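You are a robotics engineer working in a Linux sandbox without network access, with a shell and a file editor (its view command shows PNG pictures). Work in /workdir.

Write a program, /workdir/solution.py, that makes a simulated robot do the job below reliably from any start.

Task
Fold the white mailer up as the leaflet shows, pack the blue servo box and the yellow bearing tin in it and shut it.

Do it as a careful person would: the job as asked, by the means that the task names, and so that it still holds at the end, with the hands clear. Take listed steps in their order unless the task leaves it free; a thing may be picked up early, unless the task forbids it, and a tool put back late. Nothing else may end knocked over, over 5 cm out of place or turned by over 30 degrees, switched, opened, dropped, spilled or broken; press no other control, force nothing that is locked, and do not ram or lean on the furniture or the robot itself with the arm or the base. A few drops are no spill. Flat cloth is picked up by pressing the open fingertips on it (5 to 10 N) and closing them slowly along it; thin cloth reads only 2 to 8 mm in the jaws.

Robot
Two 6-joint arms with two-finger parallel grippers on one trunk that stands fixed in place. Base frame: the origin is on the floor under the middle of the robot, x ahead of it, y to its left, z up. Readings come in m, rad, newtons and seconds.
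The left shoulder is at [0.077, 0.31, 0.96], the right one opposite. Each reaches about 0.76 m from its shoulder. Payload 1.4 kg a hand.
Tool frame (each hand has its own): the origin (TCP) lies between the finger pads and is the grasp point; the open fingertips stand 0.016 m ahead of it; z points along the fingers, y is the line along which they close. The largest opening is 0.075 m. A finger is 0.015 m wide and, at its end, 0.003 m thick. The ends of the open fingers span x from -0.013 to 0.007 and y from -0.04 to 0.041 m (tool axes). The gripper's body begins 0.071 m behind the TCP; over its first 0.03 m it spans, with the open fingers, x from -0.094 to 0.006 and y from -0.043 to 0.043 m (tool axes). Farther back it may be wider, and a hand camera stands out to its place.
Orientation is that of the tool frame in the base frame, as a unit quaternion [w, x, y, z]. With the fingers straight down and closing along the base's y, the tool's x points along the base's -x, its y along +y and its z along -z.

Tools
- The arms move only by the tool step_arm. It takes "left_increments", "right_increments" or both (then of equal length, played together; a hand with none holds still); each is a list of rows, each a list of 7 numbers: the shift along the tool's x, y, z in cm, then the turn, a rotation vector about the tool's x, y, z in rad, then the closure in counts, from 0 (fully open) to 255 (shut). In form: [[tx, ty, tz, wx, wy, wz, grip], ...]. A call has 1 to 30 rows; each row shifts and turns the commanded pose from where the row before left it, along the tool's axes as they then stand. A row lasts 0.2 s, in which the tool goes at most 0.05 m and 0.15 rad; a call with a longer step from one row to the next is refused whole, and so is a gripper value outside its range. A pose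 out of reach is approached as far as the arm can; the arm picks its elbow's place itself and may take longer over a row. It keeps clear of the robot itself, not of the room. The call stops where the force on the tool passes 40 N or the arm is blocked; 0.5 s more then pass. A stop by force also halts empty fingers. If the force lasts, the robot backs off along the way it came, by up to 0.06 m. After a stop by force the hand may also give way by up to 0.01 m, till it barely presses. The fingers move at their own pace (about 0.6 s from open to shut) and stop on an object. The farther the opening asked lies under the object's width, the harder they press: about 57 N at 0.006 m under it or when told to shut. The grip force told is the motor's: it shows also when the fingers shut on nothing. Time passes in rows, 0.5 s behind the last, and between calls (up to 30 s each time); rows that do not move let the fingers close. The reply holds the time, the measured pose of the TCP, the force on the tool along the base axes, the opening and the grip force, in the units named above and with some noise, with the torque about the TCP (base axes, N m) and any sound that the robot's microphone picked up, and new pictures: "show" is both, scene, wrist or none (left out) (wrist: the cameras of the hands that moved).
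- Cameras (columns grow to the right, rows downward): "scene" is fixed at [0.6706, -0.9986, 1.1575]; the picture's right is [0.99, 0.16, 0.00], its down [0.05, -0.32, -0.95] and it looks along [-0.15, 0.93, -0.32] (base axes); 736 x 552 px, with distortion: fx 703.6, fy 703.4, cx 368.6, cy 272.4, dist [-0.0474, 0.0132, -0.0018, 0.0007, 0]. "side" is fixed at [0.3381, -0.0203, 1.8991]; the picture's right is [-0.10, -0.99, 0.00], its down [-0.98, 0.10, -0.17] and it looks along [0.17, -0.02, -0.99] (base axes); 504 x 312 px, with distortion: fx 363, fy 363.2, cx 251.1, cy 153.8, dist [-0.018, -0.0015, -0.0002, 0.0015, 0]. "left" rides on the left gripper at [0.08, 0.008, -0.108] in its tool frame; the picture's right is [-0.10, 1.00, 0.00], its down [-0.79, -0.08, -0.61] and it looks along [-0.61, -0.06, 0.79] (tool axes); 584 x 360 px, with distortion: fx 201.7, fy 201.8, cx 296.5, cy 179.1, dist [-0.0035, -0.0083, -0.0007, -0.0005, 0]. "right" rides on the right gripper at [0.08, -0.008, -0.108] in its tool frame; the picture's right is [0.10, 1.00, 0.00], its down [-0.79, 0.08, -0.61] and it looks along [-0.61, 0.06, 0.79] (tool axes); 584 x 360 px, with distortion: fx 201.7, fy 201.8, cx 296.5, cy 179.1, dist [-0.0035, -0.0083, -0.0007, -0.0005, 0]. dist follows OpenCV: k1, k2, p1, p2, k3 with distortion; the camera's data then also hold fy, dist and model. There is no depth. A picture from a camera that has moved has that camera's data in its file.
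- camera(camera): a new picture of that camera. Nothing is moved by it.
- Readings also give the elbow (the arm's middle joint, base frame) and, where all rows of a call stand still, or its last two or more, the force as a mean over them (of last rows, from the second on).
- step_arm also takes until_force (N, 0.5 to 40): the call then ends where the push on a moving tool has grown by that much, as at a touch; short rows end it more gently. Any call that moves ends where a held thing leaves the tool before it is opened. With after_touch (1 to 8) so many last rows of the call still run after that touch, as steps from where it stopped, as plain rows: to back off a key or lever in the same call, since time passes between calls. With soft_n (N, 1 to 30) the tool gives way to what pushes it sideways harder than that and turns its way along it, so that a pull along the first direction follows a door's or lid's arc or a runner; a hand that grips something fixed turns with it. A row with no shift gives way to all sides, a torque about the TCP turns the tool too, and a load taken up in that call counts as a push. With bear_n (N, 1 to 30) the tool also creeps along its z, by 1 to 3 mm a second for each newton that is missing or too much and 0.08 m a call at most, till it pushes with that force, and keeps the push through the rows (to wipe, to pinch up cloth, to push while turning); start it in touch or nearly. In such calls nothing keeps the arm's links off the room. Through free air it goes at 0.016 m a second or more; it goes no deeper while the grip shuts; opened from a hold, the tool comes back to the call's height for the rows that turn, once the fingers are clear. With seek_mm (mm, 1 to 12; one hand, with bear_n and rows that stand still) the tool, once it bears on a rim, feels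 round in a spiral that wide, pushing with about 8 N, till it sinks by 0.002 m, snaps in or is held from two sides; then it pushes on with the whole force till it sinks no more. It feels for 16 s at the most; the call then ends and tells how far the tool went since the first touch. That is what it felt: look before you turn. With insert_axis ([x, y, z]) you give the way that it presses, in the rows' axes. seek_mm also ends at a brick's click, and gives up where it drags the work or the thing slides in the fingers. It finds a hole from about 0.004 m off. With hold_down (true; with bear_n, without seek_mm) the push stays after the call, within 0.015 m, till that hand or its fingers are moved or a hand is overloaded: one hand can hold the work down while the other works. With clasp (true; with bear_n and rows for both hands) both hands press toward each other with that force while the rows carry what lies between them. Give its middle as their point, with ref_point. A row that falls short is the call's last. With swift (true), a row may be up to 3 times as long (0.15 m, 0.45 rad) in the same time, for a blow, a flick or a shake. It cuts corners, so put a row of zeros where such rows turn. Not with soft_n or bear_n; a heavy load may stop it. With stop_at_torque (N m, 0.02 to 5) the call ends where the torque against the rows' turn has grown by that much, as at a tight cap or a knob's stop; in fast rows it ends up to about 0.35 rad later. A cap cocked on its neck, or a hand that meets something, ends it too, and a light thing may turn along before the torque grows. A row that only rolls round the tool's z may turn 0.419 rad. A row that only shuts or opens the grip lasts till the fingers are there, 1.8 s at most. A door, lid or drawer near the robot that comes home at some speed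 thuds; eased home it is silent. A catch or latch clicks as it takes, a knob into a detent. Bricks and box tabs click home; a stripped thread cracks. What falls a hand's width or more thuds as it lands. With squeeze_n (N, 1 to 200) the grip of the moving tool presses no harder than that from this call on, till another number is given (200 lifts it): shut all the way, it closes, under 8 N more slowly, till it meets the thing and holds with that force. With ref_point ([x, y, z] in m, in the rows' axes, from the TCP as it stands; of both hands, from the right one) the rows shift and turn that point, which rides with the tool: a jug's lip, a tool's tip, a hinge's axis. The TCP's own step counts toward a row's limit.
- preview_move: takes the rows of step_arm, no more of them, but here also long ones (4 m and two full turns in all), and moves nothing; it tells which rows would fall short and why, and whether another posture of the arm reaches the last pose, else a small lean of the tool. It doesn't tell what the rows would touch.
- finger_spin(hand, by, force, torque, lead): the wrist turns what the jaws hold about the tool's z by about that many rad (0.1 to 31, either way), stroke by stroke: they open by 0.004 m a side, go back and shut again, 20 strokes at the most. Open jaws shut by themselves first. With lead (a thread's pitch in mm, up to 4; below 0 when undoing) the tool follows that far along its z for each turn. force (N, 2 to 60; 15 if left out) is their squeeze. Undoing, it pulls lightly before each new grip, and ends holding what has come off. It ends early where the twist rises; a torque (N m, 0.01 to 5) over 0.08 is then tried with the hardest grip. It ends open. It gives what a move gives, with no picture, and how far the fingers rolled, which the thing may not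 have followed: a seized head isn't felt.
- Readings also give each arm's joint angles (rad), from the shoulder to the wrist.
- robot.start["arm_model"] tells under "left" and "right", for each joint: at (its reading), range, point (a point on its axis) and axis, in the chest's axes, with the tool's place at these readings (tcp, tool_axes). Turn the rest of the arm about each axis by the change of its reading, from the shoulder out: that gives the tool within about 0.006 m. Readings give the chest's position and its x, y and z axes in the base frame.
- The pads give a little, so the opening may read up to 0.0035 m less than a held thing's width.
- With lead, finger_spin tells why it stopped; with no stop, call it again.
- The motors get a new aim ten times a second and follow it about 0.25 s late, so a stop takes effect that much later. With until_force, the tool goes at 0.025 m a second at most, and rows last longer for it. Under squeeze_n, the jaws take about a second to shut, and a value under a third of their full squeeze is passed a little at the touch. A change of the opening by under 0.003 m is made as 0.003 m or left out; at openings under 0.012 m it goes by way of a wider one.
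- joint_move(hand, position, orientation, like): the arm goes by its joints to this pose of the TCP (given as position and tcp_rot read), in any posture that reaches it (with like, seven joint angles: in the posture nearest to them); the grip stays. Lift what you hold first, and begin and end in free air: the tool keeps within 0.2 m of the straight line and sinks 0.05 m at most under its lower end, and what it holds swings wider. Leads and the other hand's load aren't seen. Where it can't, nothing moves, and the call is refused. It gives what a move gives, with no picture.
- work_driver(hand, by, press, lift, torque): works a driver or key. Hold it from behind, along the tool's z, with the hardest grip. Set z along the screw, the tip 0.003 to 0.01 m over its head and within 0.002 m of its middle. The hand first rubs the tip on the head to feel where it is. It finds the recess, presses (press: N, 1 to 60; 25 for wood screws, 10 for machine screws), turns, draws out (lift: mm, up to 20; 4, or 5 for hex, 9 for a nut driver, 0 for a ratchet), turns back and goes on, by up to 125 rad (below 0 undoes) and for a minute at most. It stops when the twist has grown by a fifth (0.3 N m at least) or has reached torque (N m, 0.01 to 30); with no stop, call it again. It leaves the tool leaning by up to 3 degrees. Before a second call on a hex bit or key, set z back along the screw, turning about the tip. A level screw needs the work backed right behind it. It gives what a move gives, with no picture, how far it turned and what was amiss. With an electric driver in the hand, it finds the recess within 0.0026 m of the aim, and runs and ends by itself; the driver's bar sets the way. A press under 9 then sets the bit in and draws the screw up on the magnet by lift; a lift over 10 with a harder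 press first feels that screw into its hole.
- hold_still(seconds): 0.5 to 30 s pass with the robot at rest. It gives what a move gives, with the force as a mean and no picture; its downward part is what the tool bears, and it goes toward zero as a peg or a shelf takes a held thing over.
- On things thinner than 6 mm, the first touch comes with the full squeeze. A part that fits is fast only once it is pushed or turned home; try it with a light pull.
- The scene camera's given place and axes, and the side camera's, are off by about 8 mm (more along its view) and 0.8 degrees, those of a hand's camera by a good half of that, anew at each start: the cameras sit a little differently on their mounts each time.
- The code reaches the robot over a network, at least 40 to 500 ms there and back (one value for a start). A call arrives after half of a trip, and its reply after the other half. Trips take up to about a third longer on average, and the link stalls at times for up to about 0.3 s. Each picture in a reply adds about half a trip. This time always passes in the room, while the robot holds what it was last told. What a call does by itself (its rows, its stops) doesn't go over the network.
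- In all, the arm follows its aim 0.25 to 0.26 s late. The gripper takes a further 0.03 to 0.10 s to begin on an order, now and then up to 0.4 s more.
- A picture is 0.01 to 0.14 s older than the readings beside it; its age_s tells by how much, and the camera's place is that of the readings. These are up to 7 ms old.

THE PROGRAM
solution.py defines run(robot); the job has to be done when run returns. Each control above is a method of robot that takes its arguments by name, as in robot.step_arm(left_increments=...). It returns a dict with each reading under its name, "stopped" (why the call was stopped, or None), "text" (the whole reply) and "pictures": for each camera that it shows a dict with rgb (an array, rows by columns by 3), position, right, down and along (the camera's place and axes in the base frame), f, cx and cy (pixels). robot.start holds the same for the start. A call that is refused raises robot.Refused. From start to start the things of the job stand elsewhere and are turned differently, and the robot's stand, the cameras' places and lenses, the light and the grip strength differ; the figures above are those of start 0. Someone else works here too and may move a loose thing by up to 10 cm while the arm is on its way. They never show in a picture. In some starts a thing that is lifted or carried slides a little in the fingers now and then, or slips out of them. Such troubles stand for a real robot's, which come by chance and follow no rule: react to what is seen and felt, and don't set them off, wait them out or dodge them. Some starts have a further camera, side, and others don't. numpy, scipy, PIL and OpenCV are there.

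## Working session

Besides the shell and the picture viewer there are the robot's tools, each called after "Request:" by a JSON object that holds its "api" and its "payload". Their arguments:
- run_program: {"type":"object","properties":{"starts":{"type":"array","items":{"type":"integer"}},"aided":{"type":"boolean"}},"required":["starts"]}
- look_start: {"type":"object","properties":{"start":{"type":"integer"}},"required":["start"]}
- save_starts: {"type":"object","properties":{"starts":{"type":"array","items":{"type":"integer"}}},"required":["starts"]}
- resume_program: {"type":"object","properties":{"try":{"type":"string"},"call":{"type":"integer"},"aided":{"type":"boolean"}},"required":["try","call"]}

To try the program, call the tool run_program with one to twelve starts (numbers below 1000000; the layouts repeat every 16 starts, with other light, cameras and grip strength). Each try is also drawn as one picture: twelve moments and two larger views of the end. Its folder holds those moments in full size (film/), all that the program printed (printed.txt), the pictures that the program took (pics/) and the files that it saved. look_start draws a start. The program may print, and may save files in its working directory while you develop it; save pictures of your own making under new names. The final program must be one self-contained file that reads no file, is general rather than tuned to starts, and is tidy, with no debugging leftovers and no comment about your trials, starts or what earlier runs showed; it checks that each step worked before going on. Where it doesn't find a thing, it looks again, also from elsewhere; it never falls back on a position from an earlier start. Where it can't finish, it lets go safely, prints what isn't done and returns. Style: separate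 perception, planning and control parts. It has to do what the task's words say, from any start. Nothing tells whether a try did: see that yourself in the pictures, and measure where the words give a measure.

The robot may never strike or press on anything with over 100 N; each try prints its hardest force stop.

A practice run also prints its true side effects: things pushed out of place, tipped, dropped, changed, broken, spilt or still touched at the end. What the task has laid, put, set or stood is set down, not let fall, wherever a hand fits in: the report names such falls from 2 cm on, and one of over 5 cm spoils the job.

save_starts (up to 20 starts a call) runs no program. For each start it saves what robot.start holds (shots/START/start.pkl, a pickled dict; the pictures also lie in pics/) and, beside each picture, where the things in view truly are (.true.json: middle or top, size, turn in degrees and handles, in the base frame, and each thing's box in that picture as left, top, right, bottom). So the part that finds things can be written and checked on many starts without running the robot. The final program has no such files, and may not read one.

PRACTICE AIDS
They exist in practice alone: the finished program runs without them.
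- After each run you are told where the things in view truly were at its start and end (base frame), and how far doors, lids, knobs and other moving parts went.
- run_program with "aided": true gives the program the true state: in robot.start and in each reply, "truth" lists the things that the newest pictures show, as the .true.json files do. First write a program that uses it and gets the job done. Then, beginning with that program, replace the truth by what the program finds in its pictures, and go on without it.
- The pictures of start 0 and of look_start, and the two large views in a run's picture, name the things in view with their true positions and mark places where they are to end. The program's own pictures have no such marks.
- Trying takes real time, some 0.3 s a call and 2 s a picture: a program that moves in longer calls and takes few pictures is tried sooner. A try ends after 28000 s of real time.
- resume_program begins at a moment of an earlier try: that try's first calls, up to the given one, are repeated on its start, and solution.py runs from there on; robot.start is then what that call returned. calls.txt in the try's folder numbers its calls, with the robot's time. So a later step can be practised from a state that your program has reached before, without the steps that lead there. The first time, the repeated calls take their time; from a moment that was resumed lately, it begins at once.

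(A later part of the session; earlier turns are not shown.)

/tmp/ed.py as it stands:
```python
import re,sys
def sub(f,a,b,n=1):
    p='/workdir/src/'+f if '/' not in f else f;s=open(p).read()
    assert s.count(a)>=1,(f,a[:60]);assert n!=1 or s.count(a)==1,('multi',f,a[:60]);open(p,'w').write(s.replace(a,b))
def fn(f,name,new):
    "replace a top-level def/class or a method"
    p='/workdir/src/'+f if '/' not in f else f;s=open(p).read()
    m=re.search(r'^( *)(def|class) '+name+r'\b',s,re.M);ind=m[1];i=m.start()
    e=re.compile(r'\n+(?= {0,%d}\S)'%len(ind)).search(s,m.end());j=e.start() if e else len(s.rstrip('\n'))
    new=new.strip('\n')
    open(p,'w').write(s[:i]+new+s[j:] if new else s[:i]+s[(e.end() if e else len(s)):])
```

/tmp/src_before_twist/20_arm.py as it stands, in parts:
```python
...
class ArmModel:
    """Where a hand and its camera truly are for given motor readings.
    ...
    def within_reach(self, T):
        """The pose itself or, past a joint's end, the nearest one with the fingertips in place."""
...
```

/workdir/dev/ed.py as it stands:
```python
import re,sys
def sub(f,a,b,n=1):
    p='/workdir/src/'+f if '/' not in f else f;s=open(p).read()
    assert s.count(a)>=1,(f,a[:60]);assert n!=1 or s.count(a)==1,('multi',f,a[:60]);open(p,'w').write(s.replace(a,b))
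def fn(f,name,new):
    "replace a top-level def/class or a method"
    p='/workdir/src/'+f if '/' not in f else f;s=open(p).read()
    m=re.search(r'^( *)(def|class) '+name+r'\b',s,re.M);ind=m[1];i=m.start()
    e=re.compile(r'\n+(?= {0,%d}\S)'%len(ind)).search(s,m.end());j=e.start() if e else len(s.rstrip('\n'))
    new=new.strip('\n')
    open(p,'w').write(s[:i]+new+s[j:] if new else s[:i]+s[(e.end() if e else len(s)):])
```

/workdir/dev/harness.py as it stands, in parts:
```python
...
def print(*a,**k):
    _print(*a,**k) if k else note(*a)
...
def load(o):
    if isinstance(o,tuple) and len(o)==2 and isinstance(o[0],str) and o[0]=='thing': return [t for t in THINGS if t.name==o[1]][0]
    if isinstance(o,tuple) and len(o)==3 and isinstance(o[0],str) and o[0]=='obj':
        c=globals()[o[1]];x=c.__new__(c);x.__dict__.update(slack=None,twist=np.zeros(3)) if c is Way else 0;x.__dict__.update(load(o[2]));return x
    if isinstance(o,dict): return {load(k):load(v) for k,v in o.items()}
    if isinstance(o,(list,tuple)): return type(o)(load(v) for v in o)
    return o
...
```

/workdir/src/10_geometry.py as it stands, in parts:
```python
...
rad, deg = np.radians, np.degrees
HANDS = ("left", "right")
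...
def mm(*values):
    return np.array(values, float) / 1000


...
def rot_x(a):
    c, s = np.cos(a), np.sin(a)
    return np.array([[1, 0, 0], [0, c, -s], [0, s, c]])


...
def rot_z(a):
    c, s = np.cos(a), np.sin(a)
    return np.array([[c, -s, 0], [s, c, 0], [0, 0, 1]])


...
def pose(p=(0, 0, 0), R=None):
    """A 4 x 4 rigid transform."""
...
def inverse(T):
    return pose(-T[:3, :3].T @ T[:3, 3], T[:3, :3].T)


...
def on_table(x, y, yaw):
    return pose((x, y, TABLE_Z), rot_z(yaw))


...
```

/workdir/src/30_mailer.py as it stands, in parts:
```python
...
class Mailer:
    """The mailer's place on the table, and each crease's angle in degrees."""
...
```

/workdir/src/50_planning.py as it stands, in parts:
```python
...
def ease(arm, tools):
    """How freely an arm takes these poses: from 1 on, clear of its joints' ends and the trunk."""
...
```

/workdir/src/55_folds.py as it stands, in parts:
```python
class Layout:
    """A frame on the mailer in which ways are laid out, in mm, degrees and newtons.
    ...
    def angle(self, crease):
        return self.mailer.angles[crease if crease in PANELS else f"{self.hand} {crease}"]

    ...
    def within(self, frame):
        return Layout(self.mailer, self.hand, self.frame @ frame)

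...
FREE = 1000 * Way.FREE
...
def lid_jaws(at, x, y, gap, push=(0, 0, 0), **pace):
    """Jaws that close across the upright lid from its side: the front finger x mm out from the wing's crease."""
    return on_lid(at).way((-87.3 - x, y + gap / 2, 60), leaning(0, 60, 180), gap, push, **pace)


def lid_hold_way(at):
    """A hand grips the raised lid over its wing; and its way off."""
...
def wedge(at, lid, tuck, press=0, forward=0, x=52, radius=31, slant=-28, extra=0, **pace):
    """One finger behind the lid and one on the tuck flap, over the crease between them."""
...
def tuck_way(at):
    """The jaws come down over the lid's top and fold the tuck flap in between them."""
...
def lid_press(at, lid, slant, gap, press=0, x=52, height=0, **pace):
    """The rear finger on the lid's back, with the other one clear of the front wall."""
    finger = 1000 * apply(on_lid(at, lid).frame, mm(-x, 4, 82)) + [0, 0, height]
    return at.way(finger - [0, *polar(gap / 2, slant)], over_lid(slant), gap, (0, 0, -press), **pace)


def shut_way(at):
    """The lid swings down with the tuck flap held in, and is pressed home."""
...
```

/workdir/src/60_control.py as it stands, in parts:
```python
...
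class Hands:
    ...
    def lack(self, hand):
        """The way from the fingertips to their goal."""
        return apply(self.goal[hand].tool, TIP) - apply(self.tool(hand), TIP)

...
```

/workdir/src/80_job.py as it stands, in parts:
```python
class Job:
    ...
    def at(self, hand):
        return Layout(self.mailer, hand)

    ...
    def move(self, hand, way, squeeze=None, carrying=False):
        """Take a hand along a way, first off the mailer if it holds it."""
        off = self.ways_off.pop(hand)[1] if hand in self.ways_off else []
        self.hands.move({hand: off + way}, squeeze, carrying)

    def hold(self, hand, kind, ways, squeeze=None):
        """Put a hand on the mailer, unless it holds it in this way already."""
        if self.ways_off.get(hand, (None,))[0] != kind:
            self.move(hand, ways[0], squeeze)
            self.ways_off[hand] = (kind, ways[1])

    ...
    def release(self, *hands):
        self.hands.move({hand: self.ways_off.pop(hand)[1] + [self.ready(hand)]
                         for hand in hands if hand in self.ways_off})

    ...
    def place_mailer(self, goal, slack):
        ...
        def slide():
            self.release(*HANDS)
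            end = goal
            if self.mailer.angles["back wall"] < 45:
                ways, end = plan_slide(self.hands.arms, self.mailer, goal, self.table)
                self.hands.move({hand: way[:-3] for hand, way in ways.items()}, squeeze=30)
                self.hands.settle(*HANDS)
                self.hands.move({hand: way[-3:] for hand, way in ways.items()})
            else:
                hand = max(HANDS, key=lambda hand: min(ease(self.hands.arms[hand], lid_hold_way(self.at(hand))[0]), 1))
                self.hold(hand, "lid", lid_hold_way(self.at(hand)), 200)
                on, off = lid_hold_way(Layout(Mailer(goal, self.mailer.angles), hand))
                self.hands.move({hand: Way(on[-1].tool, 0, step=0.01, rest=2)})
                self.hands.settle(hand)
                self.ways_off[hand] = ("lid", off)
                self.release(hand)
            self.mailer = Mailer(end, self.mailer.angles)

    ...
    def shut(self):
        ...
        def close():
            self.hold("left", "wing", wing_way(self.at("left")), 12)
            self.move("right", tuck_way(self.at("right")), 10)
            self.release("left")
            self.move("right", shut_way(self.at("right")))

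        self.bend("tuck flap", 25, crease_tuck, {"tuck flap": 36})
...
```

Request:
{"api": "resume_program", "payload": {"try": "112_start13", "call": 180, "aided": true}}

```text
start 13: the program ran to its end; ended at 640 s after 22 calls; force stops 0; side effects: parcel is still touched; picture: runs/115_start13/film.png
truly, at the start (base frame, m): white mailer middle [0.317, -0.038, 0.741], turned -121.0 degrees; blue servo box middle [0.408, 0.28, 0.75], turned 88.0 degrees; white mailer inside top [0.321, -0.04, 0.743], turned -121.0 degrees; yellow bearing tin middle [0.461, -0.342, 0.748], turned 95.0 degrees; white mailer left front ear middle [0.307, 0.109, 0.741], turned to -0.0 degrees (shut 90.0, open 0.0); white mailer left outer wall middle [0.384, 0.072, 0.741], turned to -0.0 degrees (shut 90.0, open 0.0); white mailer left wall top middle [0.401, 0.1, 0.741], turned to 0.0 degrees (shut 90.0, open 0.0); white mailer left inner wall middle [0.418, 0.127, 0.741], turned to 0.0 degrees (shut 90.0, open 0.0); white mailer front wall middle [0.244, 0.007, 0.741], turned to 0.0 degrees (shut 90.0, open 0.0); white mailer left back ear middle [0.452, 0.021, 0.741], turned to 0.0 degrees (shut 90.0, open 0.0); white mailer back wall middle [0.391, -0.082, 0.741], turned to -0.0 degrees (shut 90.0, open 0.0); white mailer right front ear middle [0.183, -0.096, 0.741], turned to -0.0 degrees (shut 90.0, open 0.0); white mailer left lid wing middle [0.52, -0.034, 0.741], turned to 0.0 degrees (shut 90.0, open 0.0); white mailer right outer wall middle [0.251, -0.147, 0.741], turned to -0.0 degrees (shut 90.0, open 0.0); white mailer lid middle [0.463, -0.126, 0.741], turned to -0.0 degrees (shut 90.0, open 0.0); white mailer right back ear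 middle [0.328, -0.184, 0.741], turned to 0.0 degrees (shut 90.0, open 0.0)
truly, at the end (base frame, m): white mailer middle [0.42, -0.002, 0.741], turned -94.0 degrees; blue servo box middle [0.403, 0.411, 0.75], turned 19.0 degrees; white mailer inside top [0.424, -0.002, 0.743], turned -94.0 degrees; yellow bearing tin middle [0.458, -0.423, 0.748], turned 78.0 degrees; white mailer left back ear middle [0.469, 0.092, 0.776], turned to 85.2 degrees (shut 90.0, open 0.0); white mailer left front ear middle [0.387, 0.1, 0.775], turned to 79.9 degrees (shut 90.0, open 0.0); white mailer back wall middle [0.486, -0.007, 0.77], turned to 72.1 degrees (shut 90.0, open 0.0); white mailer front wall middle [0.356, 0.003, 0.77], turned to 73.5 degrees (shut 90.0, open 0.0); white mailer left outer wall middle [0.43, 0.126, 0.742], turned to 0.0 degrees (shut 90.0, open 0.0); white mailer left wall top middle [0.432, 0.159, 0.742], turned to -0.1 degrees (shut 90.0, open 0.0); white mailer lid middle [0.511, -0.009, 0.85], turned to 0.8 degrees (shut 90.0, open 0.0); white mailer left lid wing middle [0.516, 0.1, 0.852], turned to 9.9 degrees (shut 90.0, open 0.0); white mailer right inner wall middle [0.406, -0.192, 0.754], turned to 23.6 degrees (shut 90.0, open 0.0); white mailer right back ear middle [0.454, -0.102, 0.776], turned to 85.1 degrees (shut 90.0, open 0.0); white mailer left inner wall middle [0.435, 0.189, 0.752], turned to 22.0 degrees (shut 90.0, open 0.0); white mailer right front ear middle [0.372, -0.097, 0.776], turned to 81.4 degrees (shut 90.0, open 0.0)
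truly, parts that move: white mailer left front ear turns from 90 (shut) to 0 (open) degrees: -0 at the start, -0.9 to 80 on the way, 79.9 at the end; white mailer left outer wall turns from 90 (shut) to 0 (open) degrees: -0 at the start, -0 to -0 on the way, 0 at the end; white mailer left wall top turns from 90 (shut) to 0 (open) degrees: 0 at the start, -0.5 to 0 on the way, -0.1 at the end; white mailer left inner wall turns from 90 (shut) to 0 (open) degrees: 0 at the start, 0 to 22 on the way, 22 at the end; white mailer front wall turns from 90 (shut) to 0 (open) degrees: 0 at the start, 0 to 90.3 on the way, 73.5 at the end; white mailer left back ear turns from 90 (shut) to 0 (open) degrees: 0 at the start, 0 to 85.2 on the way, 85.2 at the end; white mailer back wall turns from 90 (shut) to 0 (open) degrees: -0 at the start, -0 to 81.5 on the way, 72.1 at the end; white mailer right front ear turns from 90 (shut) to 0 (open) degrees: -0 at the start, -0.9 to 81.4 on the way, 81.4 at the end
```

```bash
cd /workdir/dev; ./lg
```

```text
resumed /workdir/runs/112_start13/ck_walls.pkl 0.001
 184 act l[-170 -4 94] w0/41 F2 BW=72 LBE=85 @420,-2,-94
 186 act l[-118 -27 104] w0/41 F3 FW=75 LFE=80
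LOOK 190 [0] q0.40 FW=75 BW=74 LFE=81 LBE=87 @415,3,-93
 191 release r[191 -22 140] w0/15 F1 @420,-2,-94
 192 hold l[-34 8 9] w0/41 F21
 195 act r[171 -4 96] w0/14 F3 RBE=85
 197 act r[121 -30 109] w0/15 F2 RFE=81
LOOK 201 [1] q0.42 RFE=83 RBE=87 @415,1,-94
== ears call 202 t=640
END FW=74 BW=72 LFE=80 LBE=85 LLW=10 LIW=22 RFE=81 RBE=85 RIW=24 @420,-2,-94 calls 202 real 161 from 23:16:35
```

```bash
cd /workdir/dev; python3 - <<'E'
from ed import *
sub('80_job.py','''            self.move("right", tuck_way(self.at("right")), 10)
            self.release("left")
            self.move("right", shut_way(self.at("right")))
''','''            at, press = self.at("right"), 5
            self.move("right", tuck_way(at), 10)
            while self.hands.lack("right")[2] < -0.007 and press < 11:
                press += 2
                self.move("right", [wedge(at, 0, 110, press, rest=2)])
            self.release("left")
            self.move("right", shut_way(at, press))
''')
fn('55_folds.py','shut_way','''def shut_way(at, press):
    """The lid swings down with the tuck flap held in, and is pressed home."""
    return [*[wedge(at, lid, 113, 1.3 + share * (press + 0.7), forward, rest=2) for lid, share, forward in (
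                (8, 1, 1.5), (16, 0.65, 1), (28, 0.3, 0.5), (40, 0.12, 0.3), (52, 0.03, 0), (60, 0, 0), (68, 0, 0))],
            *[lid_press(at, *values, rest=2) for values in (
                (70, 20, 40, 1.5), (72, 5, 55, 1.5), (80, 3, 55, 2), (90, 3, 55, 3), (90, 3, 55, 8))],
            lid_press(at, 90, 3, 55, height=20), lid_press(at, 90, 3, 55, x=100, height=70, step=FREE)]
''')
E
cat > x.py <<'E'
CFG.update(verbose=True,fine=('close',),pics=('scene',))
E
./mk dev/x.py
```

```text
(no output)
```

Request:
{"api": "resume_program", "payload": {"try": "108_start28", "call": 310, "aided": true}}

```text
start 28: the program ran to its end; ended at 934 s after 67 calls; force stops 0; side effects: none; picture: runs/116_start28/film.png
truly, at the start (base frame, m): white mailer middle [0.427, 0.054, 0.741], turned -139.0 degrees; blue servo box middle [0.4, 0.32, 0.75], turned 137.0 degrees; white mailer inside top [0.43, 0.051, 0.743], turned -139.0 degrees; yellow bearing tin middle [0.501, -0.326, 0.748], turned 18.0 degrees; white mailer right inner wall middle [0.281, -0.073, 0.741], turned to 0.0 degrees (shut 90.0, open 0.0); white mailer right wall top middle [0.306, -0.052, 0.741], turned to 0.0 degrees (shut 90.0, open 0.0); white mailer right outer wall middle [0.331, -0.03, 0.741], turned to -0.0 degrees (shut 90.0, open 0.0); white mailer right back ear middle [0.392, -0.089, 0.741], turned to 0.0 degrees (shut 90.0, open 0.0); white mailer right front ear middle [0.281, 0.039, 0.741], turned to -0.0 degrees (shut 90.0, open 0.0); white mailer right lid wing middle [0.457, -0.147, 0.741], turned to 0.0 degrees (shut 90.0, open 0.0); white mailer back wall middle [0.484, -0.011, 0.741], turned to -0.0 degrees (shut 90.0, open 0.0); white mailer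 front wall middle [0.371, 0.118, 0.741], turned to 0.0 degrees (shut 90.0, open 0.0); white mailer lid middle [0.539, -0.075, 0.741], turned to -0.0 degrees (shut 90.0, open 0.0); white mailer tuck flap middle [0.592, -0.136, 0.741], turned to -0.0 degrees (shut 90.0, open 0.0); white mailer left back ear middle [0.573, 0.068, 0.741], turned to 0.0 degrees (shut 90.0, open 0.0); white mailer left outer wall middle [0.524, 0.137, 0.741], turned to -0.0 degrees (shut 90.0, open 0.0)
truly, at the end (base frame, m): white mailer middle [0.382, -0.004, 0.741], turned -88.0 degrees; white mailer left wall top middle [0.379, 0.091, 0.801], turned to 79.6 degrees (shut 90.0, open 0.0); white mailer right wall top middle [0.386, -0.099, 0.801], turned to 86.5 degrees (shut 90.0, open 0.0); white mailer left outer wall middle [0.378, 0.095, 0.771], turned to 89.6 degrees (shut 90.0, open 0.0); white mailer right outer wall middle [0.386, -0.102, 0.771], turned to 89.5 degrees (shut 90.0, open 0.0); white mailer left inner wall middle [0.379, 0.087, 0.773], turned to 99.6 degrees (shut 90.0, open 0.0); white mailer right inner wall middle [0.386, -0.095, 0.772], turned to 92.7 degrees (shut 90.0, open 0.0); white mailer lid middle [0.382, -0.004, 0.798], turned to 91.2 degrees (shut 90.0, open 0.0); white mailer front wall middle [0.325, -0.006, 0.771], turned to 89.2 degrees (shut 90.0, open 0.0); white mailer tuck flap middle [0.328, -0.006, 0.77], turned to 88.4 degrees (shut 90.0, open 0.0); white mailer back wall middle [0.438, -0.002, 0.771], turned to 91.2 degrees (shut 90.0, open 0.0)
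truly, parts that move: white mailer right inner wall turns from 90 (shut) to 0 (open) degrees: 0 at the start, -0.1 to 106.3 on the way, 92.7 at the end; white mailer right wall top turns from 90 (shut) to 0 (open) degrees: 0 at the start, 0 to 99 on the way, 86.5 at the end; white mailer right outer wall turns from 90 (shut) to 0 (open) degrees: -0 at the start, -0.1 to 90.4 on the way, 89.5 at the end; white mailer right back ear turns from 90 (shut) to 0 (open) degrees: 0 at the start, -20.2 to 89.9 on the way, 89.5 at the end; white mailer right front ear turns from 90 (shut) to 0 (open) degrees: -0 at the start, -15.8 to 89.9 on the way, 89.5 at the end; white mailer right lid wing turns from 90 (shut) to 0 (open) degrees: 0 at the start, 0 to 172 on the way, 103 at the end; white mailer back wall turns from 90 (shut) to 0 (open) degrees: -0 at the start, -0 to 145.6 on the way, 91.2 at the end; white mailer front wall turns from 90 (shut) to 0 (open) degrees: 0 at the start, 0 to 140.2 on the way, 89.2 at the end
```

```bash
cd /workdir/dev; ./lg
```

```text
resumed /workdir/runs/108_start28/ck_pack.pkl 0.0006
 311 hold l[-61 56 121] w2/50 F1 LLW=3 @376,-3,-91
 314 crease_tuck r[182 39 204] w30/0 F2 TF=36 @378,-2,-91
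LOOK 318 [0] q0.30 TF=33 @392,2,-91
 320 hold r[47 53 120] w8/21 F3 RLW=172 @375,-2,-91
 322 hold l[-49 53 117] w8/9 F2 LLW=172 @375,-3,-91
 323 release r[187 -32 141] w0/0 F5 RLW=103 @377,-6,-89
LOOK 327 [1] q0.34 LLW=174 RLW=103 @393,-2,-88
 328 close r[201 27 171] w0/0 F6 g[200 30 170] @378,-7,-88
 330 close r[150 71 205] w24/0 F5 g[149 72 204]
 332 close r[52 71 203] w24/0 F4 g[51 73 204]
 334 close r[52 51 191] w31/0 F7 g[51 49 186] TF=49
 336 close r[51 46 182] w40/0 F6 g[51 45 173] TF=67
 338 close r[51 44 169] w43/1 F6 g[51 44 162] TF=89
 340 close r[51 43 159] w35/4 F7 g[51 42 153] TF=110
 342 release l[-191 -29 140] w8/0 F2 LLW=104
 343 close r[51 23 151] w35/4 F7 g[51 30 149] L=13 TF=116
 345 close r[51 12 145] w35/4 F5 g[51 18 144] L=20
 347 close r[51 -4 135] w35/3 F3 g[51 1 134] L=32
 #349 row 5 (right hand): the held thing left the tool
 350 close r[50 -17 126] w35/2 F4 g[51 -13 121] L=41 TF=112 @379,-5,-88
 352 close r[50 -29 108] w35/3 F4 g[53 -25 106] L=54 @380,-4,-88
 354 close r[50 -35 95] w35/2 F4 g[53 -31 94] L=61 @381,-4,-88
 356 close r[50 -40 81] w35/3 F4 g[53 -36 82] L=70 TF=109
 358 close r[51 -41 88] w40/0 F2 g[53 -41 85] TF=103 @382,-4,-88
 360 close r[53 -45 91] w55/1 F4 g[53 -52 87]
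 362 close r[53 -48 79] w55/1 F4 g[53 -55 77] L=79 TF=98
 364 close r[53 -56 64] w55/0 F5 g[53 -57 63] L=91 TF=88
 366 close r[51 -55 64] w55/0 F10 g[53 -57 63]
 368 close r[53 -57 84] w55/0 F2 g[53 -57 83]
 370 close r[102 -57 135] w55/0 F3 g[101 -58 133]
LOOK 376 [23] q0.45 L=87 TF=106 LLW=91 @396,1,-87 ERR TF:88>106 LLW:103>91
== shut call 377 t=934
END FW=89 BW=91 L=91 TF=88 LFE=90 LBE=90 LLW=103 LOW=90 LWT=80 LIW=100 RFE=90 RBE=90 RLW=103 ROW=90 RWT=86 RIW=93 @382,-4,-88 calls 377 real 278 from 
```

```bash
cd /workdir/dev; cat core.py | head -30; cat > t8.py <<'E'
from core import *
r=pickle.load(open('/workdir/runs/110_start13/shots.pkl','rb')) if 0 else None
arms={h:ArmModel(h,np.eye(4)) for h in HANDS}
for x,y,yaw,bw in ((.324,-.038,-74,49),(.33,0,-90,54),(.34,0,-90,54),(.35,0.04,-105,54),(.39,0,-90,54),(.39,0,-90,84),(.46,0,-105,84),(.499,-.009,-114,78),(.33,0.03,-70,84),(.40,0.08,-60,84),(.45,-0.08,-130,84),(.35,0,-45,84)):
    m=Mailer(on_table(x,y,rad(yaw)),{'back wall':bw})
    out=[]
    for h in HANDS:
        on,off=lid_hold_way(Layout(m,h));out.append([round(ease(arms[h],[w]),1) for w in on+off[:1]])
    print(x,y,yaw,bw,*out)
E
python3 t8.py | sed 's/np.float64//g;s/[()]//g'; grep -n "def within_reach" -A14 ../src/20_arm.py
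```

```text
import glob
for _f in sorted(glob.glob('/workdir/src/[0-9]*.py')): exec(compile(open(_f).read(),_f,'exec'))
np.set_printoptions(precision=4,suppress=True,linewidth=170)
0.324 -0.038 -74 49 [3.0, 1.2, -6.3, -6.3, -6.5] [0.0, -8.6, -7.2, -7.2, -7.3]
0.33 0 -90 54 [6.7, 0.4, 3.0, 3.0, 2.9] [6.7, 0.4, 3.0, 3.0, 2.9]
0.34 0 -90 54 [6.6, -0.1, 3.1, 3.1, 3.0] [6.6, -0.1, 3.1, 3.1, 3.0]
0.35 0.04 -105 54 [-0.9, -8.2, -6.6, -6.6, -6.7] [3.5, 0.9, -5.8, -5.8, -6.0]
0.39 0 -90 54 [6.5, -5.7, 0.3, 0.3, 0.9] [6.5, -5.7, 0.3, 0.3, 0.9]
0.39 0 -90 84 [6.5, 6.2, 2.5, 2.5, 2.4] [6.5, 6.2, 2.5, 2.5, 2.4]
0.46 0 -105 84 [-4.5, -3.3, -1.9, -1.9, 1.6] [5.0, 1.9, -2.5, -2.5, -2.7]
0.499 -0.009 -114 78 [-5.6, -4.7, -2.6, -2.6, -2.7] [1.4, -1.4, -4.8, -4.8, -5.0]
0.33 0.03 -70 84 [2.1, 2.8, -3.4, -3.4, -3.7] [0.7, 3.5, 6.1, 6.1, 6.1]
0.4 0.08 -60 84 [2.2, 2.9, -3.6, -3.6, -3.8] [-4.9, -3.8, -1.9, -1.9, -1.9]
0.45 -0.08 -130 84 [-6.4, -5.7, -4.1, -4.1, -4.2] [1.4, -2.6, -6.7, -6.7, -7.0]
0.35 0 -45 84 [-6.6, -10.1, -11.8, -11.8, -12.1] [-7.7, -7.2, -5.9, -5.9, -6.0]
122:    def within_reach(self, T):
123-        """The pose itself or, past a joint's end, the nearest one with the fingertips in place."""
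124-        q, low, high = self.joints(T), JOINT_LOW + 0.02, JOINT_HIGH - 0.02
125-        if joint_room(q) > 0.02:
126-            return T
127-
128-        def misfit(q):
129-            near = self.tool(q)
130-            return np.concatenate([30 * (apply(near, TIP) - apply(T, TIP)), rot_log(near[:3, :3].T @ T[:3, :3])])
131-
132-        start = np.clip(q, low + 0.001, high - 0.001)
133-        return self.tool(least_squares(misfit, start, bounds=(low, high), max_nfev=15).x)
134-
135-
```

```bash
cd /workdir/dev; python3 - <<'E'
from ed import *
fn('55_folds.py','lid_hold_way','''def lid_hold_way(at, askew=0):
    """A hand grips the raised lid over its wing, which squares the lid to jaws that come askew; and its way off."""
    slant = rad(at.angle("back wall") - 90) * (at.angle("back wall") < 70)
    spot = pose(mm(-87.3, 56.5, 120.5))
    lid = at.within(pose(mm(-87.3, 56.5, 1.5) + rot_x(slant) @ mm(0, 0, 119), rot_z(rad(askew)) @ rot_x(slant / 2)) @ inverse(spot))
    gap = 70 if askew or slant else 44
    return ([lid_jaws(lid, 100, -gap / 2, gap, step=FREE), lid_jaws(lid, 62, -gap / 2, gap, step=FREE),
             lid_jaws(lid, -25, -gap / 2, gap, step=15), lid_jaws(lid, -25, 0, 0, rest=4)],
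            [lid_jaws(lid, -25, -8 - gap / 2, gap, rest=2), lid_jaws(lid, 50, -8 - gap / 2, gap, step=20),
             lid_jaws(at, 100, -20, gap, step=FREE)])


def plan_drag(arms, mailer):
    """The hand that grips the lid most freely and squarely, and its ways on and off."""
    choices = [(hand, lid_hold_way(Layout(mailer, hand), askew), askew) for askew in (0, -12, 12, -24, 24, -34, 34) for hand in HANDS]
    return max(choices, key=lambda choice: min(ease(arms[choice[0]], choice[1][0][1:]), 0.5) - abs(choice[2]) / 30)[:2]
''')
sub('80_job.py','''                hand = max(HANDS, key=lambda hand: min(ease(self.hands.arms[hand], lid_hold_way(self.at(hand))[0]), 1))
                self.hold(hand, "lid", lid_hold_way(self.at(hand)), 200)
''','''                hand, ways = plan_drag(self.hands.arms, self.mailer)
                self.hold(hand, "lid", ways, 200)
''')
E
cat > t8.py <<'E'
from core import *
arms={h:ArmModel(h,np.eye(4)) for h in HANDS}
for x,y,yaw,bw in ((.324,-.038,-74,49),(.33,0,-90,54),(.34,0,-90,54),(.35,0.04,-105,54),(.39,0,-90,54),(.39,0,-90,84),(.43,0,-90,84),(.46,0,-105,84),(.499,-.009,-114,78),(.33,0.03,-70,84),(.40,0.08,-60,84),(.45,-0.08,-130,84),(.35,0,-45,84)):
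    m=Mailer(on_table(x,y,rad(yaw)),{'back wall':bw})
    h,(on,off)=plan_drag(arms,m)
    print(x,y,yaw,bw,h,[round(ease(arms[h],[w]),1) for w in on+off],[round(deg(gap(w.tool,arms[h].within_reach(w.tool))[1])) for w in on],round(deg(gap(on[-1].tool,lid_hold_way(Layout(m,h))[0][-1].tool)[1])))
E
python3 t8.py | sed 's/np.float64//g;s/[()]//g'; cat > x.py <<'E'
CFG.update(verbose=True,fine=('hold',),pics=('scene',))
E
./mk dev/x.py; ./seg 108_start22 pack END
```

```text
0.324 -0.038 -74 49 right [-0.4, 1.6, 4.4, 4.4, 4.4, 2.5, 0.1] [1, 0, 0, 0] 12
0.33 0 -90 54 left [3.1, 5.2, 2.6, 2.6, 2.5, 6.1, 6.5] [0, 0, 0, 0] 0
0.34 0 -90 54 left [2.7, 4.7, 2.7, 2.7, 2.6, 5.7, 6.5] [0, 0, 0, 0] 0
0.35 0.04 -105 54 left [-0.8, 1.3, 4.5, 4.5, 4.5, 2.4, -1.0] [2, 0, 0, 0] 12
0.39 0 -90 54 left [-0.1, 2.1, 3.1, 3.1, 3.0, 3.2, 6.4] [0, 0, 0, 0] 0
0.39 0 -90 84 left [6.4, 6.2, 2.5, 2.5, 2.4, 6.1, 6.4] [0, 0, 0, 0] 0
0.43 0 -90 84 left [6.0, 6.2, 2.8, 2.8, 2.7, 6.1, 5.9] [0, 0, 0, 0] 0
0.46 0 -105 84 right [6.3, 6.1, 2.2, 2.2, 2.1, 6.1, 4.4] [0, 0, 0, 0] 12
0.499 -0.009 -114 78 right [3.4, 5.7, 4.3, 4.3, 4.2, 6.2, 1.0] [0, 0, 0, 0] 24
0.33 0.03 -70 84 right [1.3, 3.5, 6.1, 6.1, 6.1, 4.4, 1.2] [0, 0, 0, 0] 0
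0.4 0.08 -60 84 left [4.7, 5.2, 1.1, 1.1, 0.9, 5.1, 2.9] [0, 0, 0, 0] 12
0.45 -0.08 -130 84 right [6.4, 6.2, 1.7, 1.7, 1.6, 6.1, 0.8] [0, 0, 0, 0] 24
0.35 0 -45 84 right [-2.2, 0.8, 6.2, 6.2, 6.2, 2.1, -7.5] [3, 0, 0, 0] 24
## 108_start22
 364 hold l[-61 58 120] w2/55 F2 LLW=3 @405,10,-90
 367 crease_tuck r[177 37 202] w30/0 F3 TF=36 @405,9,-90
 373 hold r[44 53 118] w9/14 F2 RLW=172 @404,10,-90
 375 hold l[-64 55 117] w7/20 F4 LLW=172 @410,0,-91
 376 release r[169 -41 139] w15/0 F1 RLW=103 @413,-9,-87
 382 close r[44 59 166] w37/0 F9 BW=91 L=8 @413,-9,-89
 383 release l[-188 -45 139] w0/0 F4 L=3 LLW=103 @400,-13,-97
 385 close r[66 81 28] w55/0 F2 @328,22,-134
 386 back_off l[-182 -105 221] w21/0 F2
 387 back_off r[97 129 100] w75/0 F1 @325,24,-136
 line 1577, in achieve
```

```bash
cd /workdir; grep -h misfits runs/10[1-9]*/log.txt runs/11*/log.txt | sed 's/  */ /g' | sort -u | cut -c1-170 | head -30; sed -n '/^def calibrate/,/^def [a-z]/p' src/40_perception.py; grep -n "^class\|^def\|^[A-Z_, ]* =" src/10_geometry.py src/40_perception.py | cut -c1-110
```

```text
misfits [ 3.7 1.2 1.1 2. 1.3 2.1 2.9 1.9 1.4 2.5 4.4 2.5 5. 4.3 232.7 1.8] 1 ['left', 'right'] {'scene': np.int64(288), 'side': np.int64(359)}
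misfits [1. 1.4 1.3 1.7 1.5 2.4 3. 1.9 1.4 1.5 2.3 2.7 2. 2.7 1.9 2.3] 1 ['left', 'right'] {'scene': np.int64(304), 'side': np.int64(307)}
misfits [1. 1.6 3.9 1.4 1.5 0.4 1.1 3.7 3.9 2.8 1.9 3. 1.5 3.3 5.2] 1 ['left', 'right'] {'scene': np.int64(314), 'side': np.int64(356)}
misfits [1.2 1.7 2.5 1.1 1.7 1.5 2.3 2.4 1.6 2. 2.2 2. 2. 1.8 1.8 3.6] 1 ['left', 'right'] {'scene': np.int64(254), 'side': np.int64(337)}
misfits [1.2 2.5 3.9 1.4 1.8 0.6 1.1 1.9 3.2 1.4 2.2 2.3 1.5 3. 4.9] 1 ['left', 'right'] {'scene': np.int64(314), 'side': np.int64(357)}
misfits [1.4 1.5 4.2 1.9 2.6 1.1 2.6 2.6 2. 1.2 3.9 1.4 2.1 3.9 2. 2.3] 1 ['left', 'right'] {'scene': np.int64(336), 'side': np.int64(348)}
misfits [1.4 2.4 0.8 1.6 1.5 3. 1.3 1. 1.7 2.8 2.2 2.5 2.5 2.2 3. 2.8] 1 ['left', 'right'] {'scene': np.int64(339), 'side': np.int64(334)}
misfits [1.6 0.8 2.4 2.7 1.7 2. 2.3 2.6 1.7 3. 2.6 2.2 1.3 2.8 2.2 1.7] 1 ['left', 'right'] {'scene': np.int64(289), 'side': np.int64(317)}
misfits [1.9 2.2 3.2 1.1 1.9 1.5 3. 1.3 3. 2.2 2.6 3. 2.2 2. 2.4 2.6] 1 ['left', 'right'] {'scene': np.int64(255), 'side': np.int64(243)}
misfits [2. 1.6 2.2 2.3 1.6 1.6 2.7 2.4 1.9 2.4 1.8 2.4 1.8 1.7 1.3 1.6] 1 ['left', 'right'] {'scene': np.int64(288), 'side': np.int64(317)}
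misfits [2. 2.4 2.2 1.3 2.9 2.8 1.4 1.9 0.9 1.5 2.7 1. 1.3 2.2 2.6 1.6] 1 ['left', 'right'] {'scene': np.int64(287), 'side': np.int64(343)}
misfits [2.1 1.5 3.8 1.9 1.9 1.5 2.3 3.5 1.2 1.7 2.4 2.1 1.4 2.1 1.8 3.5] 1 ['left', 'right'] {'scene': np.int64(341), 'side': np.int64(341)}
misfits [2.1 1.7 1.7 4.8 2.9 2.5 2. 1.7 3.6 2.8 1.9 1.6 1.5 2.5 3.3] 1 ['left', 'right'] {'scene': np.int64(321), 'side': np.int64(345)}
misfits [2.2 2.7 1. 1.5 2.3 1.5 1.8 2.5 2.7 3.1 3.1 2.7 1.6 2. 3.5] 1 ['left', 'right'] {'scene': np.int64(255), 'side': np.int64(243)}
misfits [2.2 2.7 1.9 2.1 3.5 2.1 2. 1.5 1.2 2. 1.3 2.7 2.2 1.8 2.1 2.2] 1 ['left', 'right'] {'scene': np.int64(331), 'side': np.int64(337)}
misfits [2.3 1.2 2. 2.3 1.8 1.8 2.9 2.4 2. 2.5 2.1 2.4 1.6 1.7 2. 2. ] 1 ['left', 'right'] {'scene': np.int64(288), 'side': np.int64(317)}
misfits [2.4 2.6 1.5 1.5 1.9 2.6 1.5 2. 1. 1.6 3.1 1.3 1.3 3.3 2.5 1.3] 1 ['left', 'right'] {'scene': np.int64(287), 'side': np.int64(343)}
misfits [2.5 1.6 0.8 2.1 1.3 1.8 3.2 2.3 1.6 1.7 2.2 1.8 0.8 1.6 1.4 1.7] 1 ['left', 'right'] {'scene': np.int64(221), 'side': np.int64(313)}
misfits [2.5 2.9 2.1 1.8 1.8 3.2 1.1 2. 1. 1.6 2.9 1.2 1.2 3.3 2.2 1.2] 1 ['left', 'right'] {'scene': np.int64(287), 'side': np.int64(343)}
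misfits [2.6 0.9 1.7 2.6 1. 1.9 1.8 1.6 1.7 2.7 1.9 2.1 1.2 2.2 1.4 1.3] 1 ['left', 'right'] {'scene': np.int64(317), 'side': np.int64(304)}
misfits [2.6 1.5 2.3 1.5 1.9 1.4 2.3 2.6 1.4 1. 1. 2. 0.8 2.2 1.2 2. ] 1 ['left', 'right'] {'scene': np.int64(221), 'side': np.int64(310)}
misfits [2.7 1.3 1.9 2.2 1.7 2.3 1.8 1.1 2.2 2.7 2.5 1.7 2.2 3.1 1.5 1.7] 1 ['left', 'right'] {'scene': np.int64(329), 'side': np.int64(315)}
misfits [2.7 2.8 0.7 1.6 1.6 2.4 0.9 1.3 2.2 2.8 2.4 3.4 1.8 1.6 3.3] 1 ['left', 'right'] {'scene': np.int64(254), 'side': np.int64(244)}
misfits [2.9 1.2 2.6 1.3 2.4 1.7 2.4 5. 2.9 1.7 1.6 1.2 2. 1.6 2.3 3.8] 1 ['left', 'right'] {'scene': np.int64(330), 'side': np.int64(358)}
misfits [2.9 1.7 1.3 1.5 1.4 1.8 2.2 1.6 1.6 1.1 2.1 1.9 1.3 1.4 1.7 1.8] 1 ['left', 'right'] {'scene': np.int64(221), 'side': np.int64(313)}
misfits [3. 1. 1.8 2.6 1.2 1.7 2.1 1.6 1.9 2.4 2.3 2.5 2.1 2. 2.2 1.7] 1 ['left', 'right'] {'scene': np.int64(317), 'side': np.int64(304)}
misfits [3.1 1.9 2.5 2.4 3.4 1.3 1.4 1.7 3. 0.7 2.7 1.6 2.5 2.4 2. 1.6] 1 ['left', 'right'] {'scene': np.int64(247), 'side': np.int64(317)}
misfits [3.3 1.1 1.2 2.1 3.9 2. 2.3 1.7 4.1 2.4 2.8 3. 2.8 1.8 2.5 1.8] 1 ['left', 'right'] {'scene': np.int64(331), 'side': np.int64(355)}
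def calibrate(arms, records, fingertips, places):
    """Fit the arms' errors and the blank's places to the sightings of the flat blank.

    A record is (hand, joints, heading, sighting, index into places). Returns the places
    and each record's misfit.
    """
    loads = [weight_load(hand, q) for hand, q, *_ in records]

    def unpack(x):
        for k, hand in enumerate(HANDS):
            arms[hand].errors = x[36 * k:36 * k + 36].reshape(6, 6) * ArmModel.SPREAD
        return [on_table(*v) for v in 0.01 * x[72:].reshape(-1, 3)]

    def sighting_misfits(x):
        blanks = unpack(x)
        seats = {hand: arms[hand].camera_in_tool() for hand in HANDS}
        return [seen.misfit(inverse(blanks[k]) @ arms[hand].tool(q, heading, load) @ seats[hand])
                for (hand, q, heading, seen, k), load in zip(records, loads)]

    def misfit(x):
        parts = sighting_misfits(x)
        for hand, (view, pixels) in fingertips.items():
            seat = arms[hand].camera_in_tool()
            parts.append((view.project(FINGERTIP_CORNERS, seat) - pixels).ravel() / 0.25)
        off = np.concatenate(parts)
        return np.concatenate([off / (1 + (off / 4)**2)**0.25, x[:72]])

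    start = np.concatenate([(arms[hand].errors / ArmModel.SPREAD).ravel() for hand in HANDS]
                           + [100 * np.array([*T[:2, 3], yaw_of(T)]) for T in places])
    x = least_squares(misfit, start, max_nfev=10, ftol=1e-4).x
    return unpack(x), [np.linalg.norm(m) for m in sighting_misfits(x)]


src/10_geometry.py:16:HANDS = ("left", "right")
src/10_geometry.py:17:SIDE = {"left": -1, "right": 1}
src/10_geometry.py:18:OTHER = {"left": "right", "right": "left"}
src/10_geometry.py:19:TABLE_Z = 0.74
src/10_geometry.py:20:UP = np.array([0.0, 0.0, 1.0])
src/10_geometry.py:23:class Unfinished(Exception):
src/10_geometry.py:27:class Hindered(Exception):
src/10_geometry.py:31:def mm(*values):
src/10_geometry.py:35:def spaced(reach, step):
src/10_geometry.py:40:def polar(radius, angle):
src/10_geometry.py:44:def unit(v):
src/10_geometry.py:49:def wrap(angle):
src/10_geometry.py:53:def rot_x(a):
src/10_geometry.py:58:def rot_y(a):
src/10_geometry.py:63:def rot_z(a):
src/10_geometry.py:68:def rot_exp(w):
src/10_geometry.py:72:def rot_log(R):
src/10_geometry.py:76:def pose(p=(0, 0, 0), R=None):
src/10_geometry.py:78:    T = np.eye(4)
src/10_geometry.py:85:def nudge(v):
src/10_geometry.py:90:def inverse(T):
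src/10_geometry.py:94:def apply(T, points):
src/10_geometry.py:98:def on_table(x, y, yaw):
src/10_geometry.py:102:def yaw_of(T):
src/10_geometry.py:106:def gap(A, B):
src/10_geometry.py:111:def blend(A, B, t):
src/10_geometry.py:116:def attitude(fingers, camera_side):
src/40_perception.py:5:class View:
src/40_perception.py:52:def sample(image, pixels, order=1):
src/40_perception.py:56:def opened(mask, size):
src/40_perception.py:61:def search_blank(views, near=None):
src/40_perception.py:93:RIM, RIM_NORMALS = blank_rim()
src/40_perception.py:96:def strongest_step(steps, offsets):
src/40_perception.py:104:class Sighting:
src/40_perception.py:151:FINGERTIP_CORNERS = np.array([mm(6.0, -38.8, 14.0), mm(6.0, 38.8, 14.0)])
src/40_perception.py:154:def find_fingertips(views, seat):
src/40_perception.py:171:def calibrate(arms, records, fingertips, places):
```

```bash
cd /workdir; cat src/42_table.py; sed -n 110,145p src/30_mailer.py; grep -h "^find" runs/110*/log.txt | awk '{print $2,$4,$6}' | tr '\n' ';'
```

```text
class Table:
    """Where the table's top is bare, from pictures of the flat blank on it."""

    CELL, CORNER, SHAPE = 0.005, np.array([0.05, -0.7]), (190, 280)

    def __init__(self, views, blank):
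        cells = np.dstack([self.CORNER + self.CELL * np.moveaxis(np.indices(self.SHAPE), 0, -1), np.full(self.SHAPE, TABLE_Z)])
        off_blank = self.CELL * distance_transform_edt(~blank_mask(*apply(inverse(blank), cells).T[:2]).T)
        beside = (off_blank > 0.01) & (off_blank < 0.06) & (abs(cells[..., 0] - 0.48) < 0.12)
        wooden = sum(self._votes(view, cells, beside) for view in views) > 0
        count, labels, stats, _ = cv2.connectedComponentsWithStats(opened(wooden, 5) | (off_blank == 0))
        top = opened(wooden, 5) & (labels == 1 + stats[1:, cv2.CC_STAT_AREA].argmax())
        cv2.fillConvexPoly(top, cv2.convexHull(cv2.findNonZero(top)), 1)
        bare = top & (1 - opened(~wooden & (off_blank > 0), 6))
        self.rooms = self.CELL * (distance_transform_edt(bare) - distance_transform_edt(1 - bare))

    @staticmethod
    def _votes(view, cells, beside):
        """For or against each cell's looking like the wood beside the blank, or like a thing to pack."""
        pixels, back = view.project(cells), view.pose[:3, 3] - cells
        pale, grey, seen = sample(view.paleness, pixels), sample(view.grey, pixels), sample(view.shown, pixels, 0) > 0
        if (seen & beside).sum() < 100:
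            return 0
        pale, grey = pale - np.median(pale[seen & beside]), grey / np.percentile(grey[seen & beside], 70)
        wooden = (pale > -0.2) & (pale < 0.12) & (grey > 0.5) | (abs(pale) > 0.55) & (grey > 0.25)
        return (2 * wooden - 1) * seen * back[..., 2] / np.linalg.norm(back, axis=2)**2

    def room(self, points):
        """How far these points lie from the table's edge and from what stands on it; below zero, beyond."""
        cells = (np.asarray(points)[..., :2] - self.CORNER) / self.CELL
        return sample(self.rooms, np.atleast_2d(cells)[..., ::-1]).reshape(cells.shape[:-1])


def coloured_patches(thing, step=0.004):
    """The middles and outward areas of patches all over a thing's top and sides, but for its label."""
    half = thing.size[:2] / 2
    top = [(x, y) for x in spaced(half[0] - step / 2, step) for y in spaced(half[1] - step / 2, step)]
    if thing.round:
        top = [point for point in top if np.hypot(*point) < half[0]]
        rim = [(polar(half[0], a), polar(1, a)) for a in np.arange(0, 360, deg(step / half[0]))]
    else:
        rim = [(np.roll([side * half[k], along], k), side * np.eye(2)[k])
               for k in (0, 1) for side in (1, -1) for along in spaced(half[1 - k] - step / 2, step)]
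    patches = [([x, y, thing.size[2]], UP) for x, y in top if y > thing.label - half[1]]
    patches += [([*point, z], [*out, 0]) for point, out in rim for z in np.arange(step / 2, thing.size[2], step)]
    points, normals = np.moveaxis(np.array(patches), 1, 0)
    return points, normals * step**2


def colour_of(view, thing):
    """Where a picture has a thing's colour: one channel outshines another far more than on the table."""
    over, under, contrast = thing.colour
    tint = gaussian_filter(np.log((view.rgb[..., over] + np.float32(8)) / (view.rgb[..., under] + np.float32(8))), 0.8)
    coloured = opened((tint > np.median(tint[view.shown > 0]) + contrast) & (view.shown > 0), 2)
    return binary_fill_holes(cv2.morphologyEx(coloured, cv2.MORPH_CLOSE, np.ones((5, 5), np.uint8))).astype(np.uint8)


def find_thing(views, thing, mailer):
    """The place of a thing by its colour and shape, or None."""
    points, areas = coloured_patches(thing)
    masks = [colour_of(view, thing) for view in views]

    def fit(spot):
        maps = [gaussian_filter((2.0 * mask - 1) * view.shown * (1 - covered(view, mailer.between(view.pose[:3, 3], spot), 1)), 1.2)
                for view, mask in zip(views, masks)]
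        yaw = 0
        for shift, turns in ((6, spaced(180, 10)), (2, spaced(12, 3)), (0.6, spaced(3, 1))):
            spots = spot + [mm(x, y, 0) for x in spaced(3 * shift, shift) for y in spaced(3 * shift, shift)]
            yaws = [0] if thing.round else yaw + rad(turns)
            scores, most = np.moveaxis([match(maps, spots, rot_z(yaw)) for yaw in yaws], 1, 0)
            k, best = np.unravel_index(scores.argmax(), scores.shape)
            spot, yaw = spots[best], yaws[k]
        return scores[k, best] if scores[k, best] > 0.2 * most[k, best] else 0, on_table(*spot[:2], yaw)

    def match(maps, spots, R):
        total = 0
        for view, picture in zip(views, maps):
            back = view.pose[:3, 3] - spots.mean(0)
            weights = np.maximum(areas @ R.T @ back, 0) * view.focal[0]**2 / np.linalg.norm(back)**3
            values = sample(picture, view.project(spots[:, None] + points[weights > 0] @ R.T))
            total = total + np.array([values, abs(values)]) @ weights[weights > 0]
        return total

    spots = []
    for view, mask in zip(views, masks):
        _, _, stats, middles = cv2.connectedComponentsWithStats(mask)
        for k in np.argsort(-stats[1:, cv2.CC_STAT_AREA])[:4] + 1:
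            spot = view.on_plane(middles[k], TABLE_Z + 0.7 * thing.size[2])[0] - 0.7 * thing.size[2] * UP
            if stats[k, cv2.CC_STAT_AREA] > 20 and abs(spot[0] - 0.45) < 0.33 and abs(spot[1]) < 0.65:
                spots += [spot] if all(np.linalg.norm(spot - other) > 0.015 for other in spots) else []
    score, place = max(map(fit, spots), key=lambda found: found[0], default=(0, None))
    return place if score > 40 else None


        self.place = place
        self.angles = {**dict.fromkeys([*CREASES, "tilt"], 0.0), **(angles or {})}

    def poses(self):
        """The panels' poses in the room. The tilt is backward, about the back wall's foot."""
        foot = pose(mm(0, 56.5, 0))
        floor = self.place @ foot @ pose(R=rot_x(-rad(self.angles["tilt"]))) @ inverse(foot)
        return {name: floor @ T for name, T in panel_poses(self.angles).items()}

    def between(self, a, b):
        """The corners of those panels whose planes part two points."""
        return [apply(T, [mm(*corner, 1.5) for corner in PANELS[name][3]]) for name, T in self.poses().items()
                if apply(inverse(T), [a, b + 0.01 * UP])[:, 2].prod() < 0]

    def folded(self, angles):
        return Mailer(self.place, {**self.angles, **angles})


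class Thing:
    """A thing to pack.

    Its colour is a channel that it reflects, one that it swallows, and their least contrast. A white
    label runs along one side of its top. Turns (degrees) leave it alike for the jaws, grip (mm) is
    where along it they take it, and slot (mm) is its place in the mailer.
    """

    def __init__(self, name, size, colour, label, turns, grip, slot):
        self.name, self.size, self.colour, self.label = name, size, colour, label
        self.turns, self.grip, self.slot = turns, grip, slot
        self.round = len(turns) > 4


THINGS = (Thing("blue servo box", mm(75, 46, 20), (2, 0, 0.6), 0.016, (0, 180), -9, (-33, 3)),
          Thing("yellow bearing tin", mm(49, 49, 16), (1, 2, 0.4), 0, range(0, 360, 15), 0, (32, -6)))


b 401,284 1;b 399,290 6;b 398,418 5;y 460,-339 2;y 460,-339 2;y 458,-420 2;b 424,207 1;b 402,205 20;b 420,204 4;b 468,173 1;b 464,171 4;b 415,419 4;y 437,-354 2;y 436,-354 2;y 436,-419 3;b 416,420 6;b 397,32 3;y 436,-418 1;y NONE ;y 394,-38 5;b 374,263 1;b 373,268 5;b 387,420 3;y 433,-409 3;b 509,298 7;b 512,300 10;b 506,421 14;y 573,-391 3;y 573,-389 2;y 504,-422 3;b 509,404 17;b 522,396 6;b 527,399 12;b 407,48 3;y 505,-420 1;y NONE ;y 398,-28 3;
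```

```bash
cd /workdir/dev; grep -h "^find b" ../runs/110_start14/log.txt ../runs/110_start16/log.txt; cat t6.py t7.py; sed -n 5,50p ../src/40_perception.py
```

```text
find b [1] 424,207 off 1
find b [2] 402,205 off 20
find b [3] 420,204 off 4
find b [4] 468,173 off 1
find b [5] 464,171 off 4
find b [6] 415,419 off 4
find b [30] 416,420 off 6
find b [32] 397,32 off 3
find b [1] 509,298 off 7
find b [2] 512,300 off 10
find b [3] 506,421 off 14
find b [27] 509,404 off 17
find b [29] 522,396 off 6
find b [30] 527,399 off 12
find b [32] 407,48 off 3
from pv import *
import sys,time
cv2.setNumThreads(1)
for run in sys.argv[1:]:
    out=[];T=0
    for i,s in enumerate(load(run)):
        if s['kind']!='thing': continue
        th=[t for t in THINGS if t.name==s['thing']][0];V=views(s);t=tframe(s,th.name)
        if i%2 and len(V)>1: V.pop('side')
        t0=time.time();p=find_thing(list(V.values()),th,tmailer(s));T+=time.time()-t0
        if p is None: out.append(f'{i}{th.name[0]}{len(V)}:NONE');continue
        o=inverse(t)@p;e=np.linalg.norm(o[:2,3])*1000;a=0 if th.round else deg(yaw_of(o))
        out.append(f'{i}{th.name[0]}{len(V)}:{e:.0f}/{a:.0f}' if e>4 or abs(a)>4 else '.')
    print(run,*out,f'{T:.0f}s',flush=True)
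from pv import *
import sys
ims=[]
for run,i in eval(sys.argv[1]):
    s=load(run)[i];th=[t for t in THINGS if t.name==s['thing']][0];t=tframe(s,th.name)
    for n,v in list(views(s).items())[:3]:
        over,under=(v.rgb[...,k]+np.float32(8) for k in th.colour[:2]);tint=gaussian_filter(np.log(over/under),.8);tint-=np.median(tint[v.shown>0])
        c=v.project(t[:3,3]);r=45
        if not v.inside(c,-20): continue
        M=np.array([[150/90,0,-(c[0]-r)*150/90],[0,150/90,-(c[1]-r)*150/90]]);a=v.rgb.copy();b=g2(tint,0,1.24);b[...,0][colour_of(v,th)>0]=0;b[...,2][v.shown==0]=255
        p=v.project(apply(t,coloured_patches(th)[0][::7])).round().astype(int);p=p[v.inside(p)];b[p[:,1],p[:,0]]=(255,0,0)
        ims+=[cv2.warpAffine(x,M,(150,150)) for x in(a,b)]
mont(ims[:40],10,170)
class View:
    """A picture with its lens and the camera's pose (x right, y down, z along)."""

    def __init__(self, picture):
        self.rgb = np.ascontiguousarray(picture["rgb"])
        u, _, v = np.linalg.svd(np.array([picture[k] for k in ("right", "down", "along")], float).T)
        self.pose = pose(picture["position"], u @ v)
        self.focal = np.array([picture["f"], picture.get("fy", picture["f"])], float)
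        self.centre = np.array([picture["cx"], picture["cy"]], float)
        self.distortion = np.array(picture.get("dist", np.zeros(5)), float)
        self.size = np.array(self.rgb.shape[1::-1])
        colour = self.rgb.astype(np.float32)
        self.grey = gaussian_filter(colour.mean(2), 0.7)
        self.blue = gaussian_filter(np.log(colour[..., 2] + 15), 0.7)
        self.paleness = gaussian_filter(np.log((colour[..., 2] + 8) / (colour[..., 0] + 8)), 1.0)
        self.dark = opened(self.grey < 0.42 * np.percentile(self.grey, 85), 5)
        self.shown = np.ones_like(self.dark)

    def project(self, points, camera=None):
        """Pixels of points; those behind the camera land far outside the picture."""
        camera = self.pose if camera is None else camera
        local = (points - camera[:3, 3]) @ camera[:3, :3]
        depth = np.maximum(local[..., 2], 1e-4)
        x, y = local[..., 0] / depth, local[..., 1] / depth
        k1, k2, p1, p2, k3 = self.distortion
        r2 = np.minimum(x * x + y * y, 1.2 * ((self.size / 2 / self.focal)**2).sum())
        scale = 1 + r2 * (k1 + r2 * (k2 + r2 * k3))
        xc, yc = np.clip(x, -2, 2), np.clip(y, -2, 2)
        bent = np.stack([x * scale + 2 * p1 * xc * yc + p2 * (r2 + 2 * xc * xc),
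                         y * scale + p1 * (r2 + 2 * yc * yc) + 2 * p2 * xc * yc], -1)
        return bent * self.focal + self.centre

    def inside(self, pixels, border=3):
        return ((pixels > border) & (pixels < self.size - 1 - border)).all(-1)

    def rays(self, pixels):
        lens = np.array([[self.focal[0], 0, self.centre[0]], [0, self.focal[1], self.centre[1]],
                         [0, 0, 1]])
        flat = cv2.undistortPoints(np.asarray(pixels, float).reshape(-1, 1, 2), lens,
                                   self.distortion).reshape(-1, 2)
        return np.column_stack([flat, np.ones(len(flat))]) @ self.pose[:3, :3].T

    def on_plane(self, pixels, z):
        rays, eye = self.rays(pixels), self.pose[:3, 3]
        return eye + rays * ((z - eye[2]) / np.minimum(rays[:, 2], -1e-3))[:, None]
```

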